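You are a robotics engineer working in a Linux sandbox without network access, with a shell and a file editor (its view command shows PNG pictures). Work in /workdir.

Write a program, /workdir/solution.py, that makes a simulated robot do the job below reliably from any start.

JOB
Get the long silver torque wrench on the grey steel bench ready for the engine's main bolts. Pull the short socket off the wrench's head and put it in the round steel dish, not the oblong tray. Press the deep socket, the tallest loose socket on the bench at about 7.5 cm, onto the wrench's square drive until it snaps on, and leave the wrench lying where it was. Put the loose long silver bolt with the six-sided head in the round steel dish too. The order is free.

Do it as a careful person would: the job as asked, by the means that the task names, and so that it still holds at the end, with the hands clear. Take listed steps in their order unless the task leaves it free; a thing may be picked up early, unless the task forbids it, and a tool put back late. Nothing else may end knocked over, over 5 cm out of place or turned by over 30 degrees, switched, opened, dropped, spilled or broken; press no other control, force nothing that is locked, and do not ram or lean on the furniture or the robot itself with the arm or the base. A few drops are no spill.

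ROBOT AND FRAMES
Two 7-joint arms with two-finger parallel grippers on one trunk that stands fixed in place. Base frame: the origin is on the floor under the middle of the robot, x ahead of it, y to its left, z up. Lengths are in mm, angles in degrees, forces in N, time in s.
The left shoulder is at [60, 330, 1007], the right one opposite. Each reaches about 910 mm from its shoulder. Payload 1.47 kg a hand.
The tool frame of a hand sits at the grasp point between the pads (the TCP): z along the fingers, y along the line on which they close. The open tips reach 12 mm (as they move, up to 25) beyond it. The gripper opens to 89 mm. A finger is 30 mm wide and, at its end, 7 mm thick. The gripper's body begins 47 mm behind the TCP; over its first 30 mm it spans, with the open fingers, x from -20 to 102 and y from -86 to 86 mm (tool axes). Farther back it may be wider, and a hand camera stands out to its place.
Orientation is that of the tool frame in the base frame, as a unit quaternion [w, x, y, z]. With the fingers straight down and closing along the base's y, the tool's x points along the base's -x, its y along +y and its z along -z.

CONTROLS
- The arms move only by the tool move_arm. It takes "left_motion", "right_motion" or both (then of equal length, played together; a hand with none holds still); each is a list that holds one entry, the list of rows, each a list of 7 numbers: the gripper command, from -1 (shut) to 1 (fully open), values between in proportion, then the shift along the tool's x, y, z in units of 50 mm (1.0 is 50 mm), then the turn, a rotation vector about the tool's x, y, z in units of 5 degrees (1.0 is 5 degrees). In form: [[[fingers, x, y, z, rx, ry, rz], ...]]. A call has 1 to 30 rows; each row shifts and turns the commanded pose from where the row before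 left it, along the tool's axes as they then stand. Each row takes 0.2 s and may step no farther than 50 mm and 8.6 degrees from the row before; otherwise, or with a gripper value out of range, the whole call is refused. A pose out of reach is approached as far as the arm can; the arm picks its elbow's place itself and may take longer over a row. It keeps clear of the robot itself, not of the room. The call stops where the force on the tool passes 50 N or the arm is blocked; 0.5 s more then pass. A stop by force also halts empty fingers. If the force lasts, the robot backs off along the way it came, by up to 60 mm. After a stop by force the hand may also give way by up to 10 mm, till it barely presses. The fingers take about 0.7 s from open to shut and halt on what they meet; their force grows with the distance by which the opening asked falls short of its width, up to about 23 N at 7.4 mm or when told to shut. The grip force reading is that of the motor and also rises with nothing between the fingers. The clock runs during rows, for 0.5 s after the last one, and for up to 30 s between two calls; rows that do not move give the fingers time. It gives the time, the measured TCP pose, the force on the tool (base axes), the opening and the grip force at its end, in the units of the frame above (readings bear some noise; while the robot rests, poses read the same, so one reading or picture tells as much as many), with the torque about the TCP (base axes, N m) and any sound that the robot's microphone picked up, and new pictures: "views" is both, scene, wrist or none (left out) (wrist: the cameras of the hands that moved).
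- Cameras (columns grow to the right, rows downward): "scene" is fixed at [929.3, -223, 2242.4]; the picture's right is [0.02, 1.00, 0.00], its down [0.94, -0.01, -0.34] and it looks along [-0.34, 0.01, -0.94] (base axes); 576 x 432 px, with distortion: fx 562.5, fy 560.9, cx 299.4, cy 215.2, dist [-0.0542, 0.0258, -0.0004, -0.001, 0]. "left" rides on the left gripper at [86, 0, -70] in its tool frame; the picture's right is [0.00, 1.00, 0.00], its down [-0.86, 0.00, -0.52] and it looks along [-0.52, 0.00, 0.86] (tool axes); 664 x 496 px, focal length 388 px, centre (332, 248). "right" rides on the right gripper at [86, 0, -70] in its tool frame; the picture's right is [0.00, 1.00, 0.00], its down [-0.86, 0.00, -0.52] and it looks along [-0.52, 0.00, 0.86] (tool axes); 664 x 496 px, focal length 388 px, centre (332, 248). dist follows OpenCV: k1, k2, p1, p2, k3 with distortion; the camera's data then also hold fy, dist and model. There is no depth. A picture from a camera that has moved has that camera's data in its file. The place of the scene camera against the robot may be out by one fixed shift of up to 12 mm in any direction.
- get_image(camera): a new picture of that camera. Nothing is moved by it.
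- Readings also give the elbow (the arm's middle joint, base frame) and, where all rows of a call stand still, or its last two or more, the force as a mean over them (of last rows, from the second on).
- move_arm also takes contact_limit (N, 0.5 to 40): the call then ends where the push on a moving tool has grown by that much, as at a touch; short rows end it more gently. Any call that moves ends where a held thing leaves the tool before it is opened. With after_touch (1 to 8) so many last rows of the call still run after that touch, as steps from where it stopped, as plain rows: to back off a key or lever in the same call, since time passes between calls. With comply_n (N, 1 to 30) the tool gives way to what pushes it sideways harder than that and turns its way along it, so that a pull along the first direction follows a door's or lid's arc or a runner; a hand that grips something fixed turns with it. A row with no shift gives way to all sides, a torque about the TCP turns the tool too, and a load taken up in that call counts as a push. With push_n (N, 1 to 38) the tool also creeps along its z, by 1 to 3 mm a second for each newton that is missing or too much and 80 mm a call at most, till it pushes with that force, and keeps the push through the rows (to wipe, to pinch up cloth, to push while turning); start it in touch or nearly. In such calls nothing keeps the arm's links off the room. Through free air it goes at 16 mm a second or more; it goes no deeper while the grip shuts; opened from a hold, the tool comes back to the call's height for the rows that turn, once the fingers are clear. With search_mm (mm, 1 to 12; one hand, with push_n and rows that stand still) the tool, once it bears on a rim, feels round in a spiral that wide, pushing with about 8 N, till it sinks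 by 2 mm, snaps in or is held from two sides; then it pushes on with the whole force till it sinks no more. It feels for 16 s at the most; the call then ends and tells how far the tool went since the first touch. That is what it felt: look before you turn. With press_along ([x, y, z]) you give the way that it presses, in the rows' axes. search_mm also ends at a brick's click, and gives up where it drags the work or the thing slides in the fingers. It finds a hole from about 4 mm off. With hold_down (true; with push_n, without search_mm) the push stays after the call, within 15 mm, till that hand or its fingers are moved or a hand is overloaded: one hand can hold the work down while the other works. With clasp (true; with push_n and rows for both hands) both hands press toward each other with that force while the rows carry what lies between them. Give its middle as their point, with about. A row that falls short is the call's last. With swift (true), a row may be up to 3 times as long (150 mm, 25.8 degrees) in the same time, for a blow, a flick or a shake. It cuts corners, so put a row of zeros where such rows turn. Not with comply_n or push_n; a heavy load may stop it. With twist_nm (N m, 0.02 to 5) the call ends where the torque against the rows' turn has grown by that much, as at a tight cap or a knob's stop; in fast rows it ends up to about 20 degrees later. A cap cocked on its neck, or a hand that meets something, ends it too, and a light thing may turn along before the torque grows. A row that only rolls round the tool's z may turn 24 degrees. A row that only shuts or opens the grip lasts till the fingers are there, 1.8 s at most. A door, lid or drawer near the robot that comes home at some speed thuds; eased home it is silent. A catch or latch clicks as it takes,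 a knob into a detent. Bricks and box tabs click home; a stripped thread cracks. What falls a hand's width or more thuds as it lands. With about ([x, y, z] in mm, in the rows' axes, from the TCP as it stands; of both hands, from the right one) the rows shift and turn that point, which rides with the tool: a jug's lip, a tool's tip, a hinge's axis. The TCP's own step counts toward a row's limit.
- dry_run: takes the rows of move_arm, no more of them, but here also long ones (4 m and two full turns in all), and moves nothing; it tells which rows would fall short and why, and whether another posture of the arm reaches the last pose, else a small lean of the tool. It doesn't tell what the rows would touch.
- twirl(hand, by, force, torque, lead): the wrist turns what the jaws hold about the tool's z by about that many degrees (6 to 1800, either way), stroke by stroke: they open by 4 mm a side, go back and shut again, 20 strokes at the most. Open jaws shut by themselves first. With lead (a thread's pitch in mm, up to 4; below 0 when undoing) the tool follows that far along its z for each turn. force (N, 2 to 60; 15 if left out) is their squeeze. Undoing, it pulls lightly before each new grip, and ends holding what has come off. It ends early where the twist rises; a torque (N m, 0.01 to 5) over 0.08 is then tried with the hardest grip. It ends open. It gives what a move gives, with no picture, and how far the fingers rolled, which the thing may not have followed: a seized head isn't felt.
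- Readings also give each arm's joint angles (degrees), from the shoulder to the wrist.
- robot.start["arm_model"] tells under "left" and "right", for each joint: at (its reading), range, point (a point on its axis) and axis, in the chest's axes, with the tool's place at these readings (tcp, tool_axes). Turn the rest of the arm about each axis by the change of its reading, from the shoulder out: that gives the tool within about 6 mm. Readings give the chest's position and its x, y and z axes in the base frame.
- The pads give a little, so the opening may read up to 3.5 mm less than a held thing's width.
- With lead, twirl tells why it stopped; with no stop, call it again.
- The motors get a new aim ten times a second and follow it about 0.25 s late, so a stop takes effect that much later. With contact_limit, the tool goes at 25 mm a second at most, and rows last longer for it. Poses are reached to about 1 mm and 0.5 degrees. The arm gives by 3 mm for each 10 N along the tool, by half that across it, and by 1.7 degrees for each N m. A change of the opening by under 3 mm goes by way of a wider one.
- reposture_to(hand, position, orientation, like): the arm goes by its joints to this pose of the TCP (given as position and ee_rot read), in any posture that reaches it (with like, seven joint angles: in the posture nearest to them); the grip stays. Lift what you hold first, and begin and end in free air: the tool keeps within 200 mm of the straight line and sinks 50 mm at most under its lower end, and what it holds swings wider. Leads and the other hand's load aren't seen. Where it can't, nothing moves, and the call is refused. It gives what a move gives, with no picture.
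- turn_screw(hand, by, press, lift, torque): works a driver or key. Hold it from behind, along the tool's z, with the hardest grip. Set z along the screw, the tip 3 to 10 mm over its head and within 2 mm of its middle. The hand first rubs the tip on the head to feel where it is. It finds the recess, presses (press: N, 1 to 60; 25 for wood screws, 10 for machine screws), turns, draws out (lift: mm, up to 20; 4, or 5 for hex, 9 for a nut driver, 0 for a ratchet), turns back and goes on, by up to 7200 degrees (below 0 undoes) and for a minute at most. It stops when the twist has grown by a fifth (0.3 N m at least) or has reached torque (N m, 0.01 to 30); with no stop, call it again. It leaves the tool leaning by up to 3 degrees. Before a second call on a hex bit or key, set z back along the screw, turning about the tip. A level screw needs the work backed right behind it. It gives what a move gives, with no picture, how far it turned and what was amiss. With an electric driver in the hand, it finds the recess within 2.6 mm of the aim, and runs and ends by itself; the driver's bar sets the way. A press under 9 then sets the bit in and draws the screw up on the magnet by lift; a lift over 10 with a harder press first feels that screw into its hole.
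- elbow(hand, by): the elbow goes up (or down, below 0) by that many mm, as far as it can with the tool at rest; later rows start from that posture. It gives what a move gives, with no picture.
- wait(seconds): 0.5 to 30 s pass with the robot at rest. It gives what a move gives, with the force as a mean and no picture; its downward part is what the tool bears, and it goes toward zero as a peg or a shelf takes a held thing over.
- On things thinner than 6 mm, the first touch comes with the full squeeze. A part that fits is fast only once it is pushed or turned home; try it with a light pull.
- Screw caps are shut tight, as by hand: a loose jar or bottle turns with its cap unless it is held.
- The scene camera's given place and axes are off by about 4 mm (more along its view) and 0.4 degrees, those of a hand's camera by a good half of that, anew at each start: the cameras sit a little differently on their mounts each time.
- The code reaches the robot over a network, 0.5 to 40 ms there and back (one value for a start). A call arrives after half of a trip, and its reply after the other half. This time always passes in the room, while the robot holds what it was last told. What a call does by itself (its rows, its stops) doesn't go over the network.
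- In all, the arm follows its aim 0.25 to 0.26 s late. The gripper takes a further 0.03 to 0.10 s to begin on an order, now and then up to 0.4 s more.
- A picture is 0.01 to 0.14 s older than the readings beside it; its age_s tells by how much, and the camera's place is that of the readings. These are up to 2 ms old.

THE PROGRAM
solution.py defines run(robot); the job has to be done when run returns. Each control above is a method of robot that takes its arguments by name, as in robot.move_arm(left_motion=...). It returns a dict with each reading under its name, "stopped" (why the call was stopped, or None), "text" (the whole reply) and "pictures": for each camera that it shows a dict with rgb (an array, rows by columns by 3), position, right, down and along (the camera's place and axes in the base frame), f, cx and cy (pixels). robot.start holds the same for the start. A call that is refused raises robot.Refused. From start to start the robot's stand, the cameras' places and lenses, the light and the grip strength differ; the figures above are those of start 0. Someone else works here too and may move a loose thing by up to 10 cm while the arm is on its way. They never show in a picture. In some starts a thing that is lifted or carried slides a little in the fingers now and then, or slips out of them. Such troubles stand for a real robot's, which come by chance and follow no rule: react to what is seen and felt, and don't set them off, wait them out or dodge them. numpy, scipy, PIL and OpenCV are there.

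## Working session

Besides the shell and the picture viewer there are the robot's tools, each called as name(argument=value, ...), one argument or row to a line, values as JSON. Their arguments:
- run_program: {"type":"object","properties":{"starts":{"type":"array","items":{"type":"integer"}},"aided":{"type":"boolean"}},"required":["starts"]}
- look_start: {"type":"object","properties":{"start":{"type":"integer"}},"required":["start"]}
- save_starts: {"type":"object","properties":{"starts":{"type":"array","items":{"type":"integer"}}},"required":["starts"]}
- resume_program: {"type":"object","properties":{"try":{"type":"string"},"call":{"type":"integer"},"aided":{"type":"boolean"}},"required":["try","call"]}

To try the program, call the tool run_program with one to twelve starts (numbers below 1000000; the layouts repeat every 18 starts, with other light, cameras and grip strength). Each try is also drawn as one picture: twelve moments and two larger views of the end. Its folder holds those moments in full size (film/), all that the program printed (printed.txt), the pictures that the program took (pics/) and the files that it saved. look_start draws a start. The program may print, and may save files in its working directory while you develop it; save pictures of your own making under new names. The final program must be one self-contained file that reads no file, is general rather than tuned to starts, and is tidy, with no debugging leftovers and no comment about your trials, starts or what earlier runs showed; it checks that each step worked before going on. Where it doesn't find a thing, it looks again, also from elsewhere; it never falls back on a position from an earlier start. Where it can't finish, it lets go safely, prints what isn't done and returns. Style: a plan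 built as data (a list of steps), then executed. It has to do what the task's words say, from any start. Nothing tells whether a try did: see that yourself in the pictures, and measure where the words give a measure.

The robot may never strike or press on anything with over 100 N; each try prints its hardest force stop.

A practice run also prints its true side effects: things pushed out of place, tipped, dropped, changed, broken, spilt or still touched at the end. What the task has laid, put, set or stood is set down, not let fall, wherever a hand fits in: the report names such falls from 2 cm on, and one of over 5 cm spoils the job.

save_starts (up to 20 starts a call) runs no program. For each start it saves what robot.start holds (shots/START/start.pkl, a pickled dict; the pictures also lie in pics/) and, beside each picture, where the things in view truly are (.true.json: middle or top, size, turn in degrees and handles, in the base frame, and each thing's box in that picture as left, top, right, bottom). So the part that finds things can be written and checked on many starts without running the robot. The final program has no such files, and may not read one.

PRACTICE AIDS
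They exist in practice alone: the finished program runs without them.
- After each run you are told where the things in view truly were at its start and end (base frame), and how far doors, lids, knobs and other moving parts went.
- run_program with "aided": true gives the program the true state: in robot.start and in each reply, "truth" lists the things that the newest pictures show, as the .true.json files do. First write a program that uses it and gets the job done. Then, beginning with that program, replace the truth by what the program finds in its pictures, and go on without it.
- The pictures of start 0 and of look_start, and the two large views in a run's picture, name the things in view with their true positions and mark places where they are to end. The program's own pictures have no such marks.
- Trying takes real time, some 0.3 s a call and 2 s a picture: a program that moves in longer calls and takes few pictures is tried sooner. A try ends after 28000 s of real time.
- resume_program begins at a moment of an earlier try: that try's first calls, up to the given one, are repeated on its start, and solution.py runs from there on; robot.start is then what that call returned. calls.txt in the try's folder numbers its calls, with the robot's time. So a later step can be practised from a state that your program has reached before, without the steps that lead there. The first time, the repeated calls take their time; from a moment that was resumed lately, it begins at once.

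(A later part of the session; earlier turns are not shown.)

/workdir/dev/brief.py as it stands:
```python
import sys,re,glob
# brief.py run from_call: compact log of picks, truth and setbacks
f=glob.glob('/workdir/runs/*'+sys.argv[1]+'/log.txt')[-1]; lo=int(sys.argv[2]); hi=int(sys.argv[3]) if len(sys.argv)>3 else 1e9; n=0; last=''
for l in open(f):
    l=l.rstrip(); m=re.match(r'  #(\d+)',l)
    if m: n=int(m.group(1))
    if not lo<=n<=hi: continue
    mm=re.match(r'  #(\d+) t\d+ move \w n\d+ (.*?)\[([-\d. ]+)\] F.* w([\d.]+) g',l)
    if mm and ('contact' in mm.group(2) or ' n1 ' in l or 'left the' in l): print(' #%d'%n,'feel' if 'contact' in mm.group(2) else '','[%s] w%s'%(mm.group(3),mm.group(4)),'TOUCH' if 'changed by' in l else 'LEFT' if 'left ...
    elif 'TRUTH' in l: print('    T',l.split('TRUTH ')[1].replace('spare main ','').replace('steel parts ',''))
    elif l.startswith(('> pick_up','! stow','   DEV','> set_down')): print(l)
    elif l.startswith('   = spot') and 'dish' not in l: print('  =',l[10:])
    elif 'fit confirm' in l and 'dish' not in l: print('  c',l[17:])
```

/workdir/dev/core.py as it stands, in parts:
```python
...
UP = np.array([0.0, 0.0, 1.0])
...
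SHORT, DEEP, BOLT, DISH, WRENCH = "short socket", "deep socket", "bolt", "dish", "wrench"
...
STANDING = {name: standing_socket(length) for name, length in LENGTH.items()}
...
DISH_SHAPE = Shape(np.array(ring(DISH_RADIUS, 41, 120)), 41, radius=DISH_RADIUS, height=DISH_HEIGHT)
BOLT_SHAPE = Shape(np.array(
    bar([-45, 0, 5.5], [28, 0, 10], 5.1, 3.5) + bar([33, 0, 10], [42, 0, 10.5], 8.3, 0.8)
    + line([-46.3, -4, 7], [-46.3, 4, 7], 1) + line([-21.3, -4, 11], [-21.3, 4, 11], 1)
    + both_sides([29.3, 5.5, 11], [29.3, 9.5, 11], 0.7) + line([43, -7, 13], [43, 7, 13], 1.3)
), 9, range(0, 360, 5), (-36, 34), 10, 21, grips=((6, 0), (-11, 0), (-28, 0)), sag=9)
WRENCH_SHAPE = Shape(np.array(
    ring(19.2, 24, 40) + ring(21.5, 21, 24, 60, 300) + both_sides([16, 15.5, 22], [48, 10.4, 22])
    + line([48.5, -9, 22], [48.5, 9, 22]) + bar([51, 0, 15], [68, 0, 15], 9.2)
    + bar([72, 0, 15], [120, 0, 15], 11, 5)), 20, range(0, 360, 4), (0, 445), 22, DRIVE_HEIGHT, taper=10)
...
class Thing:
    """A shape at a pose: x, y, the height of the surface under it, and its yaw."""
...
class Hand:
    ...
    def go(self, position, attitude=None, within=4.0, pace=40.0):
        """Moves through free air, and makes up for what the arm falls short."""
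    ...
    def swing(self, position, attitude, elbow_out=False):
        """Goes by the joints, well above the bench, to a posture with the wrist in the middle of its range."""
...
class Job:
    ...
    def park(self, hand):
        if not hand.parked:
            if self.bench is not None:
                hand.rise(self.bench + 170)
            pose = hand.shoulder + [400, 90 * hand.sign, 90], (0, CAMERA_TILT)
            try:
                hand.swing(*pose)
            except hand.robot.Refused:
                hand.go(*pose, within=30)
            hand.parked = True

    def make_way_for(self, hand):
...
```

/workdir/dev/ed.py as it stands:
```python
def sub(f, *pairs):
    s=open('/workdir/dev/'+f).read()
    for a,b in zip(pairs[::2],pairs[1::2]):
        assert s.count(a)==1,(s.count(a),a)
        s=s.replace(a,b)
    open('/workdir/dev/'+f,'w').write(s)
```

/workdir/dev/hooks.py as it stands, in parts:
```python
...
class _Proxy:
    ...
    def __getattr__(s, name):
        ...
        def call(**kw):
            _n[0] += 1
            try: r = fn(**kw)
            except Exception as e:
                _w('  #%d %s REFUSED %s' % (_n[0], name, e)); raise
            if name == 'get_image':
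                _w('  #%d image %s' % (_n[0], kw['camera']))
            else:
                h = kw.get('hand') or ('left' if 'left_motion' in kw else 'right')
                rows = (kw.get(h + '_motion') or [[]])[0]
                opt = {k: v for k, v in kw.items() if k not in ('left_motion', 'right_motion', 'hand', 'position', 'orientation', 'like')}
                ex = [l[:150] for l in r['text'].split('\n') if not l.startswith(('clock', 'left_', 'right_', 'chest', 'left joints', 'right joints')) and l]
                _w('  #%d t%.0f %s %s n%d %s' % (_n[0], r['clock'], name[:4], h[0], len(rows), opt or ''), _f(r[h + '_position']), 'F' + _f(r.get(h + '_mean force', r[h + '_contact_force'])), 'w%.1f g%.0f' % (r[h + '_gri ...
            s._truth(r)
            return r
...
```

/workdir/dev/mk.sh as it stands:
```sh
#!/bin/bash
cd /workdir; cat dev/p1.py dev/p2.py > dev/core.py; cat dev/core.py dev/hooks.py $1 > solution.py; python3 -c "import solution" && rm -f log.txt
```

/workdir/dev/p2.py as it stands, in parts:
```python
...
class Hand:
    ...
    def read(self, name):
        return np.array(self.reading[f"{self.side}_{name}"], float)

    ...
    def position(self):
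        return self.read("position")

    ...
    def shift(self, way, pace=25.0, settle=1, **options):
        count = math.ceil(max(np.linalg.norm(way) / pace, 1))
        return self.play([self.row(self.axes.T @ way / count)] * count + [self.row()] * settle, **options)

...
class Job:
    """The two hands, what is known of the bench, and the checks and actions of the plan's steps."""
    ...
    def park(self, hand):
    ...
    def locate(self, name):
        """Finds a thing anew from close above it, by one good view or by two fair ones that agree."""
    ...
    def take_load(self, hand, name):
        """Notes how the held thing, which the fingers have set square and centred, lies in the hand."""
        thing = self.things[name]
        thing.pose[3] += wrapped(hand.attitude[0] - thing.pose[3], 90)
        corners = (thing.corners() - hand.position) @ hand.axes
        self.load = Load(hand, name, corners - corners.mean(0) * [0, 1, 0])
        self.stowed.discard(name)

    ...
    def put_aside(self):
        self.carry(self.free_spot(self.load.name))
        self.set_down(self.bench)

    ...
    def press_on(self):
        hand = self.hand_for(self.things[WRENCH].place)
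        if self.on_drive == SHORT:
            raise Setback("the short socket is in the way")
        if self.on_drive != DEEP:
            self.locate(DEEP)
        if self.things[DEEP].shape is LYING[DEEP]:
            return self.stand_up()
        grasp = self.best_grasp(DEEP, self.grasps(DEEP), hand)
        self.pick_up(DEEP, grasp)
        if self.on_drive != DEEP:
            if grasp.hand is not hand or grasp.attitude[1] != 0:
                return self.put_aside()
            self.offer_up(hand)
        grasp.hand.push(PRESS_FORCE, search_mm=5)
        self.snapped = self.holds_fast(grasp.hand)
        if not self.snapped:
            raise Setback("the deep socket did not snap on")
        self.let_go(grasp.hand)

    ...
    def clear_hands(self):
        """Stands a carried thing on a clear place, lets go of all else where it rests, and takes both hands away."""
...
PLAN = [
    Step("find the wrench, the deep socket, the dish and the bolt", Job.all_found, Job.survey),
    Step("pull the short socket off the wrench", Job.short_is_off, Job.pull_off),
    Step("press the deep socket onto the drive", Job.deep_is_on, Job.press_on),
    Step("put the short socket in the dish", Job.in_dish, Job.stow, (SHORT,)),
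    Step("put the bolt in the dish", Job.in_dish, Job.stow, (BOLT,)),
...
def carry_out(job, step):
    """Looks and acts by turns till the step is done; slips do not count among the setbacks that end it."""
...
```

```bash
cd /workdir/dev; python3 - <<'E'
from ed import sub
sub('p2.py','''        if self.on_drive != DEEP:
            self.locate(DEEP)
''','''        if self.on_drive != DEEP:
            self.locate(DISH)
            self.locate(DEEP)
''')
E
cat > x_rim.py <<'E'

def _run(robot):
    job = Job(robot); job.bench = 800.3; L, R = job.hands; L.aperture = R.aperture = 0
    for n, s, p in ((DISH, DISH_SHAPE, (559, -365, 0)), (WRENCH, WRENCH_SHAPE, (662, -150, -90)), (BOLT, BOLT_SHAPE, (569, 310, 270)), (DEEP, STANDING[DEEP], (570, -230, 0)), (SHORT, STANDING[SHORT], (*L.position[:2], 0))):
        job.things[n] = Thing(s, np.array([p[0], p[1], 800.3, p[2]]))
    print('opening', L.opening, 'holding', L.holding)
    if L.position[2] > 900:
        job.park(L); print('parked at', L.position, L.read('joint angles')); return
    job.things[SHORT].pose[2] = L.position[2] - 32
    job.take_load(L, SHORT)
    try:
        job.put_aside(); job.park(L); R.shift(70 * UP, 8)
    except job.troubles as e:
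        print('setback', e); job.clear_hands()
    print([s.text for s in PLAN if not carry_out(job, s)]); job.clear_hands()
E
./mk.sh dev/x_rim.py
```

```text
(no output)
```

resume_program(
  try="021_start110",
  call=37,
  aided=true,
)

```text
start 110: the program ran to its end; ended at 300 s after 117 calls; force stops 0; side effects: none; picture: runs/028_start110/film.png
truly, at the start (base frame, mm): torque wrench middle [660.0, -303.0, 818.0], turned -90.0 degrees; spare main bolt middle [569.0, 312.0, 808.0], turned 0.0 degrees; steel parts dish middle [559.0, -365.0, 821.0], turned -90.0 degrees; deep socket middle [570.0, -230.0, 837.0], turned -90.0 degrees; socket middle [660.0, -150.0, 845.0], turned -90.0 degrees
truly, at the end (base frame, mm): torque wrench middle [664.0, -301.0, 818.0], turned -90.0 degrees; spare main bolt middle [557.0, -392.0, 822.0], turned 155.0 degrees; steel parts dish middle [572.0, -392.0, 821.0], turned -90.0 degrees; socket middle [611.0, -404.0, 834.0], turned -110.0 degrees; torque setting grip middle [663.0, -539.0, 815.0], turned to 200.2 degrees (shut 0.0, open 300.0); deep socket middle [666.0, -148.0, 862.0], turned -89.0 degrees
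truly, parts that move: torque setting grip turns from 0 (shut) to 300 (open) degrees: 200.2 at the start, 200.2 to 200.3 on the way, 200.2 at the end; ratchet reverse lever turns from -25 (shut) to 25 (open) degrees: -25 at the start, -25 to -25 on the way, -25 at the end; fastener drawer slides from 0 (shut) to 360 (open) mm: 0 at the start, 0 to 0 on the way, 0 at the end
opening 25.6 holding True
Setback in 'put the bolt in the dish': the thing in the right hand slipped out
Setback in 'put the bolt in the dish': the fingers did not close on the bolt
[]
```

resume_program(
  try="021_start110",
  call=45,
  aided=true,
)

```text
start 110: the program ran to its end; ended at 110 s after 2 calls; force stops 0; side effects: socket is still touched; picture: runs/029_start110/film.png
truly, at the start (base frame, mm): torque wrench middle [660.0, -303.0, 818.0], turned -90.0 degrees; spare main bolt middle [569.0, 312.0, 808.0], turned 0.0 degrees; steel parts dish middle [559.0, -365.0, 821.0], turned -90.0 degrees; deep socket middle [570.0, -230.0, 837.0], turned -90.0 degrees; socket middle [660.0, -150.0, 845.0], turned -90.0 degrees
truly, at the end (base frame, mm): torque wrench middle [664.0, -301.0, 818.0], turned -90.0 degrees; spare main bolt middle [569.0, 312.0, 808.0], turned 0.0 degrees; steel parts dish middle [571.0, -393.0, 821.0], turned -89.0 degrees; socket middle [459.0, 419.0, 1087.0], turned -52.0 degrees; deep socket middle [570.0, -230.0, 837.0], turned -90.0 degrees; torque setting grip middle [662.0, -539.0, 815.0], turned to 200.3 degrees (shut 0.0, open 300.0)
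truly, parts that move: torque setting grip turns from 0 (shut) to 300 (open) degrees: 200.3 at the start, 200.3 to 200.3 on the way, 200.3 at the end
opening 25.7 holding True
parked at [ 457.2  418.7 1100.3] [-125.1   62.9  135.7  135.3  -52.7   69.    27.1]
```

```bash
cd /workdir; python3 dev/brief.py 028_start110 66 110
```

```text
  = bolt bolt0 [569.6 309.3 800.3 270.8] 0.82
> pick_up bolt right [451 35] w10 a32 room 99
  c bolt0 [569.9 309.0 800.3 270.6] 0.80
 #72 feel [570.1 294.7 830.9] w32.9 
 #73  [570.1 294.7 830.5] w9.5 
    T bolt [570 312 808 -1 86]
    T bolt [557 -151 822 -7 86]
 #75  [549.5 -406.7 886.6] w0.0 LEFT
    T bolt [590 -394 822 145 86]
! stow: the thing in the right hand slipped out
  = bolt bolt0 [588.8 -395.6 814.3 247.8] 0.80
  = bolt bolt0 [589.0 -395.4 814.3 247.9] 0.77
  = short socket short socket0 [606.0 -397.2 814.3 0.0] 0.75
> pick_up bolt right [213 20] w10 a56 room 3
  c bolt0 [590.1 -394.4 814.3 247.9] 0.65
 #88 feel [580.1 -404.6 846.1] w56.0 
 #89  [579.8 -405.1 846.8] w18.9 
    T bolt [591 -390 822 126 87]
    T dish [572 -392 821 -90 0]
    T socket [607 -395 836 -122 11]
 #90  [580.6 -404.6 845.6] w55.9 
    T bolt [591 -390 822 122 86]
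    T socket [607 -400 834 -119 0]
! stow: the fingers did not close on the bolt
  = bolt bolt0 [589.4 -391.3 814.3 225.4] 0.79
  = short socket short socket0 [607.2 -399.4 814.3 0.0] 0.79
> pick_up bolt right [370 0] w10 a56 room 0
  c bolt0 [590.3 -392.2 814.3 224.6] 0.38
 #101 feel [579.0 -395.0 840.2] w56.1 
 #102  [579.0 -394.9 840.8] w9.7 
    T bolt [588 -393 822 90 86]
    T socket [611 -406 834 -109 0]
    T bolt [555 -392 865 157 86]
    T socket [611 -404 834 -110 0]
> set_down
 #105 feel [554.2 -400.3 840.9] w9.7 TOUCH
    T bolt [556 -392 822 157 86]
 #106  [554.2 -400.3 840.8] w25.8 
    T bolt [557 -392 822 155 86]
```

```bash
cd /workdir/dev; python3 - <<'E'
from ed import sub
sub('p2.py','''                hand.swing(*pose)
            except hand.robot.Refused:
                hand.go(*pose, within=30)
            hand.parked = True
''','''                hand.swing(*pose)
                hand.parked = True
            except hand.robot.Refused:
                hand.go(*pose, within=30)
''')
E
./mk.sh; cd ..; cp dev/core.py solution.py; cp dev/core.py dev/core_v5.py; awk 'length > 120 {print FNR": "length}' solution.py; python3 -c "import solution"; md5sum solution.py
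```

```text
ebb1ce6780a5fba9fd9c93f27b614af4  solution.py
```

run_program(
  starts=[201,202,203,204,205,206,207,208,209,210,211,212],
  aided=false,
)

```text
start 201: the program ran to its end; ended at 236 s after 124 calls; force stops 0; side effects: none; picture: runs/030_start201/film.png
truly, at the start (base frame, mm): torque wrench middle [660.0, -353.0, 818.0], turned -90.0 degrees; spare main bolt middle [569.0, 262.0, 808.0], turned 0.0 degrees; steel parts dish middle [559.0, -415.0, 821.0], turned -90.0 degrees; deep socket middle [570.0, -280.0, 837.0], turned -90.0 degrees; socket middle [660.0, -200.0, 845.0], turned -90.0 degrees
truly, at the end (base frame, mm): torque wrench middle [665.0, -353.0, 818.0], turned -91.0 degrees; spare main bolt middle [542.0, -413.0, 822.0], turned -11.0 degrees; steel parts dish middle [559.0, -415.0, 821.0], turned -90.0 degrees; socket middle [593.0, -420.0, 834.0], turned -122.0 degrees; deep socket middle [667.0, -200.0, 862.0], turned -77.0 degrees; torque setting grip middle [661.0, -591.0, 815.0], turned to 200.1 degrees (shut 0.0, open 300.0)
truly, parts that move: torque setting grip turns from 0 (shut) to 300 (open) degrees: 200 at the start, 200 to 200.2 on the way, 200.1 at the end; fastener drawer slides from 0 (shut) to 360 (open) mm: 0 at the start, 0 to 0 on the way, 0 at the end; gasket drawer slides from 0 (shut) to 360 (open) mm: 0 at the start, 0 to 0 on the way, 0 at the end
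All done.

start 202: the program ran to its end; ended at 285 s after 148 calls; force stops 0; side effects: none; picture: runs/030_start202/film.png
truly, at the start (base frame, mm): torque wrench middle [660.0, -253.0, 818.0], turned -90.0 degrees; spare main bolt middle [569.0, 362.0, 808.0], turned 0.0 degrees; steel parts dish middle [559.0, -315.0, 821.0], turned -90.0 degrees; deep socket middle [570.0, -180.0, 837.0], turned -90.0 degrees; socket middle [660.0, -100.0, 845.0], turned -90.0 degrees
truly, at the end (base frame, mm): torque wrench middle [665.0, -252.0, 818.0], turned -91.0 degrees; spare main bolt middle [544.0, -316.0, 822.0], turned -178.0 degrees; steel parts dish middle [559.0, -315.0, 821.0], turned -90.0 degrees; socket middle [594.0, -313.0, 834.0], turned -110.0 degrees; torque setting grip middle [662.0, -490.0, 815.0], turned to 200.2 degrees (shut 0.0, open 300.0); deep socket middle [667.0, -99.0, 862.0], turned -85.0 degrees
truly, parts that move: torque setting grip turns from 0 (shut) to 300 (open) degrees: 200 at the start, 200 to 200.3 on the way, 200.2 at the end; fastener drawer slides from 0 (shut) to 360 (open) mm: 0 at the start, 0 to 0 on the way, 0 at the end; gasket drawer slides from 0 (shut) to 360 (open) mm: 0 at the start, 0 to 0 on the way, 0 at the end
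Setback in 'put the short socket in the dish': the thing in the right hand slipped out
Setback in 'put the bolt in the dish': the thing in the left hand slipped out
All done.

start 203: the program ran to its end; ended at 236 s after 122 calls; force stops 0; side effects: none; picture: runs/030_start203/film.png
truly, at the start (base frame, mm): torque wrench middle [660.0, -303.0, 818.0], turned -90.0 degrees; spare main bolt middle [569.0, 312.0, 808.0], turned 0.0 degrees; steel parts dish middle [559.0, -365.0, 821.0], turned -90.0 degrees; deep socket middle [570.0, -230.0, 837.0], turned -90.0 degrees; socket middle [660.0, -150.0, 845.0], turned -90.0 degrees
truly, at the end (base frame, mm): torque wrench middle [663.0, -301.0, 818.0], turned -90.0 degrees; spare main bolt middle [546.0, -366.0, 822.0], turned 174.0 degrees; steel parts dish middle [559.0, -365.0, 821.0], turned -90.0 degrees; socket middle [596.0, -368.0, 834.0], turned -117.0 degrees; torque setting grip middle [662.0, -539.0, 815.0], turned to 200.2 degrees (shut 0.0, open 300.0); deep socket middle [663.0, -148.0, 862.0], turned -89.0 degrees
truly, parts that move: torque setting grip turns from 0 (shut) to 300 (open) degrees: 200 at the start, 200 to 200.3 on the way, 200.2 at the end; fastener drawer slides from 0 (shut) to 360 (open) mm: 0 at the start, 0 to 0 on the way, 0 at the end; gasket drawer slides from 0 (shut) to 360 (open) mm: 0 at the start, 0 to 0 on the way, 0 at the end
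All done.

start 204: the program ran to its end; ended at 243 s after 124 calls; force stops 0; side effects: none; picture: runs/030_start204/film.png
truly, at the start (base frame, mm): torque wrench middle [660.0, -353.0, 818.0], turned -90.0 degrees; spare main bolt middle [569.0, 262.0, 808.0], turned 0.0 degrees; steel parts dish middle [559.0, -415.0, 821.0], turned -90.0 degrees; deep socket middle [570.0, -280.0, 837.0], turned -90.0 degrees; socket middle [660.0, -200.0, 845.0], turned -90.0 degrees; torque setting grip middle [660.0, -591.0, 815.0], turned to 200.0 degrees (shut 0.0, open 300.0)
truly, at the end (base frame, mm): torque wrench middle [662.0, -353.0, 818.0], turned -90.0 degrees; spare main bolt middle [543.0, -414.0, 822.0], turned 169.0 degrees; steel parts dish middle [559.0, -415.0, 821.0], turned -90.0 degrees; socket middle [593.0, -420.0, 834.0], turned -122.0 degrees; deep socket middle [662.0, -200.0, 862.0], turned -78.0 degrees; torque setting grip middle [661.0, -590.0, 815.0], turned to 200.3 degrees (shut 0.0, open 300.0)
truly, parts that move: torque setting grip turns from 0 (shut) to 300 (open) degrees: 200 at the start, 200 to 200.4 on the way, 200.3 at the end; fastener drawer slides from 0 (shut) to 360 (open) mm: 0 at the start, 0 to 0 on the way, 0 at the end; gasket drawer slides from 0 (shut) to 360 (open) mm: 0 at the start, 0 to 0 on the way, 0 at the end
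All done.

start 205: the program ran to its end; ended at 263 s after 135 calls; force stops 0; side effects: none; picture: runs/030_start205/film.png
truly, at the start (base frame, mm): torque wrench middle [660.0, -253.0, 818.0], turned -90.0 degrees; spare main bolt middle [569.0, 362.0, 808.0], turned 0.0 degrees; steel parts dish middle [559.0, -315.0, 821.0], turned -90.0 degrees; deep socket middle [570.0, -180.0, 837.0], turned -90.0 degrees; torque setting grip middle [660.0, -491.0, 815.0], turned to 200.0 degrees (shut 0.0, open 300.0); socket middle [660.0, -100.0, 845.0], turned -90.0 degrees; fastener drawer middle [691.0, -295.0, 682.0], slid to 0.0 (shut 0.0, open 360.0)
truly, at the end (base frame, mm): torque wrench middle [664.0, -252.0, 818.0], turned -91.0 degrees; spare main bolt middle [541.0, -315.0, 822.0], turned -1.0 degrees; steel parts dish middle [559.0, -315.0, 821.0], turned -90.0 degrees; socket middle [594.0, -315.0, 834.0], turned -113.0 degrees; torque setting grip middle [662.0, -490.0, 815.0], turned to 200.1 degrees (shut 0.0, open 300.0); deep socket middle [666.0, -99.0, 862.0], turned -84.0 degrees
truly, parts that move: torque setting grip turns from 0 (shut) to 300 (open) degrees: 200 at the start, 200 to 200.2 on the way, 200.1 at the end; fastener drawer slides from 0 (shut) to 360 (open) mm: 0 at the start, 0 to 0 on the way, 0 at the end; gasket drawer slides from 0 (shut) to 360 (open) mm: 0 at the start, 0 to 0 on the way, 0 at the end
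All done.

start 206: the program ran to its end; ended at 240 s after 121 calls; force stops 0; side effects: none; picture: runs/030_start206/film.png
truly, at the start (base frame, mm): torque wrench middle [660.0, -303.0, 818.0], turned -90.0 degrees; spare main bolt middle [569.0, 312.0, 808.0], turned 0.0 degrees; steel parts dish middle [559.0, -365.0, 821.0], turned -90.0 degrees; deep socket middle [570.0, -230.0, 837.0], turned -90.0 degrees; socket middle [660.0, -150.0, 845.0], turned -90.0 degrees; torque setting grip middle [660.0, -541.0, 815.0], turned to 200.0 degrees (shut 0.0, open 300.0)
truly, at the end (base frame, mm): torque wrench middle [664.0, -303.0, 818.0], turned -91.0 degrees; spare main bolt middle [546.0, -367.0, 822.0], turned 176.0 degrees; steel parts dish middle [559.0, -365.0, 821.0], turned -90.0 degrees; socket middle [594.0, -367.0, 834.0], turned -119.0 degrees; torque setting grip middle [661.0, -540.0, 815.0], turned to 200.2 degrees (shut 0.0, open 300.0); deep socket middle [665.0, -150.0, 862.0], turned -89.0 degrees
truly, parts that move: torque setting grip turns from 0 (shut) to 300 (open) degrees: 200 at the start, 200 to 200.3 on the way, 200.2 at the end; fastener drawer slides from 0 (shut) to 360 (open) mm: 0 at the start, 0 to 0 on the way, 0 at the end; gasket drawer slides from 0 (shut) to 360 (open) mm: 0 at the start, 0 to 0 on the way, 0 at the end
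All done.

start 207: the program ran to its end; ended at 261 s after 136 calls; force stops 0; side effects: none; picture: runs/030_start207/film.png
truly, at the start (base frame, mm): torque wrench middle [660.0, -253.0, 818.0], turned -90.0 degrees; spare main bolt middle [569.0, 362.0, 808.0], turned 0.0 degrees; steel parts dish middle [559.0, -315.0, 821.0], turned -90.0 degrees; deep socket middle [570.0, -180.0, 837.0], turned -90.0 degrees; socket middle [660.0, -100.0, 845.0], turned -90.0 degrees; torque setting grip middle [660.0, -491.0, 815.0], turned to 200.0 degrees (shut 0.0, open 300.0)
truly, at the end (base frame, mm): torque wrench middle [662.0, -253.0, 818.0], turned -90.0 degrees; spare main bolt middle [541.0, -314.0, 822.0], turned 0.0 degrees; steel parts dish middle [559.0, -315.0, 821.0], turned -90.0 degrees; socket middle [595.0, -314.0, 834.0], turned -111.0 degrees; torque setting grip middle [661.0, -490.0, 815.0], turned to 200.2 degrees (shut 0.0, open 300.0); deep socket middle [662.0, -100.0, 862.0], turned -84.0 degrees
truly, parts that move: torque setting grip turns from 0 (shut) to 300 (open) degrees: 200 at the start, 200 to 200.2 on the way, 200.2 at the end; fastener drawer slides from 0 (shut) to 360 (open) mm: 0 at the start, 0 to 0 on the way, 0 at the end; gasket drawer slides from 0 (shut) to 360 (open) mm: 0 at the start, 0 to 0 on the way, 0 at the end
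All done.

start 208: the program ran to its end; ended at 257 s after 128 calls; force stops 0; side effects: none; picture: runs/030_start208/film.png
truly, at the start (base frame, mm): torque wrench middle [660.0, -303.0, 818.0], turned -90.0 degrees; spare main bolt middle [569.0, 312.0, 808.0], turned 0.0 degrees; steel parts dish middle [559.0, -365.0, 821.0], turned -90.0 degrees; deep socket middle [570.0, -230.0, 837.0], turned -90.0 degrees; socket middle [660.0, -150.0, 845.0], turned -90.0 degrees
truly, at the end (base frame, mm): torque wrench middle [666.0, -302.0, 818.0], turned -91.0 degrees; spare main bolt middle [544.0, -361.0, 822.0], turned -9.0 degrees; steel parts dish middle [559.0, -365.0, 821.0], turned -90.0 degrees; socket middle [593.0, -369.0, 834.0], turned -118.0 degrees; torque setting grip middle [662.0, -540.0, 815.0], turned to 200.1 degrees (shut 0.0, open 300.0); deep socket middle [669.0, -149.0, 862.0], turned -88.0 degrees
truly, parts that move: torque setting grip turns from 0 (shut) to 300 (open) degrees: 200 at the start, 200 to 200.2 on the way, 200.1 at the end; fastener drawer slides from 0 (shut) to 360 (open) mm: 0 at the start, 0 to 0 on the way, 0 at the end; gasket drawer slides from 0 (shut) to 360 (open) mm: 0 at the start, 0 to 0 on the way, 0 at the end
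All done.

start 209: the program ran to its end; ended at 260 s after 134 calls; force stops 0; side effects: none; picture: runs/030_start209/film.png
truly, at the start (base frame, mm): torque wrench middle [660.0, -253.0, 818.0], turned -90.0 degrees; spare main bolt middle [569.0, 362.0, 808.0], turned 0.0 degrees; steel parts dish middle [559.0, -315.0, 821.0], turned -90.0 degrees; deep socket middle [570.0, -180.0, 837.0], turned -90.0 degrees; socket middle [660.0, -100.0, 845.0], turned -90.0 degrees
truly, at the end (base frame, mm): torque wrench middle [665.0, -252.0, 818.0], turned -91.0 degrees; spare main bolt middle [545.0, -317.0, 822.0], turned -178.0 degrees; steel parts dish middle [559.0, -315.0, 821.0], turned -90.0 degrees; socket middle [593.0, -314.0, 834.0], turned -112.0 degrees; torque setting grip middle [662.0, -490.0, 815.0], turned to 200.0 degrees (shut 0.0, open 300.0); deep socket middle [667.0, -99.0, 862.0], turned -85.0 degrees
truly, parts that move: torque setting grip turns from 0 (shut) to 300 (open) degrees: 200 at the start, 199.8 to 200.1 on the way, 200 at the end; fastener drawer slides from 0 (shut) to 360 (open) mm: 0 at the start, 0 to 0 on the way, 0 at the end; gasket drawer slides from 0 (shut) to 360 (open) mm: 0 at the start, 0 to 0 on the way, 0 at the end; ratchet reverse lever turns from -25 (shut) to 25 (open) degrees: -25 at the start, -25 to -25 on the way, -25 at the end
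All done.

start 210: the program ran to its end; ended at 243 s after 124 calls; force stops 0; side effects: none; picture: runs/030_start210/film.png
truly, at the start (base frame, mm): torque wrench middle [660.0, -303.0, 818.0], turned -90.0 degrees; spare main bolt middle [569.0, 312.0, 808.0], turned 0.0 degrees; steel parts dish middle [559.0, -365.0, 821.0], turned -90.0 degrees; deep socket middle [570.0, -230.0, 837.0], turned -90.0 degrees; socket middle [660.0, -150.0, 845.0], turned -90.0 degrees
truly, at the end (base frame, mm): torque wrench middle [664.0, -302.0, 818.0], turned -91.0 degrees; spare main bolt middle [543.0, -365.0, 822.0], turned 177.0 degrees; steel parts dish middle [559.0, -365.0, 821.0], turned -90.0 degrees; socket middle [593.0, -366.0, 834.0], turned -118.0 degrees; torque setting grip middle [661.0, -540.0, 815.0], turned to 200.1 degrees (shut 0.0, open 300.0); deep socket middle [666.0, -149.0, 862.0], turned -89.0 degrees
truly, parts that move: torque setting grip turns from 0 (shut) to 300 (open) degrees: 200 at the start, 200 to 200.2 on the way, 200.1 at the end; fastener drawer slides from 0 (shut) to 360 (open) mm: 0 at the start, 0 to 0 on the way, 0 at the end; gasket drawer slides from 0 (shut) to 360 (open) mm: 0 at the start, 0 to 0 on the way, 0 at the end
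All done.

start 211: the program ran to its end; ended at 280 s after 146 calls; force stops 0; side effects: none; picture: runs/030_start211/film.png
truly, at the start (base frame, mm): torque wrench middle [660.0, -303.0, 818.0], turned -90.0 degrees; spare main bolt middle [569.0, 312.0, 808.0], turned 0.0 degrees; steel parts dish middle [559.0, -365.0, 821.0], turned -90.0 degrees; deep socket middle [570.0, -230.0, 837.0], turned -90.0 degrees; socket middle [660.0, -150.0, 845.0], turned -90.0 degrees
truly, at the end (base frame, mm): torque wrench middle [662.0, -302.0, 818.0], turned -90.0 degrees; spare main bolt middle [541.0, -363.0, 822.0], turned -6.0 degrees; steel parts dish middle [559.0, -365.0, 821.0], turned -90.0 degrees; socket middle [594.0, -368.0, 834.0], turned -81.0 degrees; torque setting grip middle [661.0, -540.0, 815.0], turned to 200.2 degrees (shut 0.0, open 300.0); deep socket middle [663.0, -149.0, 862.0], turned -88.0 degrees
truly, parts that move: torque setting grip turns from 0 (shut) to 300 (open) degrees: 200 at the start, 200 to 200.3 on the way, 200.2 at the end; fastener drawer slides from 0 (shut) to 360 (open) mm: 0 at the start, 0 to 0 on the way, 0 at the end; gasket drawer slides from 0 (shut) to 360 (open) mm: 0 at the start, 0 to 0 on the way, 0 at the end
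Setback in 'pull the short socket off the wrench': the thing in the left hand slipped out
Setback in 'put the bolt in the dish': the thing in the right hand slipped out
Setback in 'put the bolt in the dish': the thing in the right hand slipped out
All done.

start 212: the program ran to its end; ended at 243 s after 123 calls; force stops 0; side effects: none; picture: runs/030_start212/film.png
truly, at the start (base frame, mm): torque wrench middle [660.0, -303.0, 818.0], turned -90.0 degrees; spare main bolt middle [569.0, 312.0, 808.0], turned 0.0 degrees; steel parts dish middle [559.0, -365.0, 821.0], turned -90.0 degrees; deep socket middle [570.0, -230.0, 837.0], turned -90.0 degrees; socket middle [660.0, -150.0, 845.0], turned -90.0 degrees; torque setting grip middle [660.0, -541.0, 815.0], turned to 200.0 degrees (shut 0.0, open 300.0)
truly, at the end (base frame, mm): torque wrench middle [663.0, -301.0, 818.0], turned -90.0 degrees; spare main bolt middle [546.0, -364.0, 822.0], turned 176.0 degrees; steel parts dish middle [559.0, -365.0, 821.0], turned -90.0 degrees; socket middle [593.0, -367.0, 834.0], turned -118.0 degrees; torque setting grip middle [662.0, -539.0, 815.0], turned to 200.2 degrees (shut 0.0, open 300.0); deep socket middle [664.0, -148.0, 862.0], turned -89.0 degrees
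truly, parts that move: torque setting grip turns from 0 (shut) to 300 (open) degrees: 200 at the start, 200 to 200.3 on the way, 200.2 at the end; fastener drawer slides from 0 (shut) to 360 (open) mm: 0 at the start, 0 to 0 on the way, 0 at the end; gasket drawer slides from 0 (shut) to 360 (open) mm: 0 at the start, 0 to 0 on the way, 0 at the end
All done.
```

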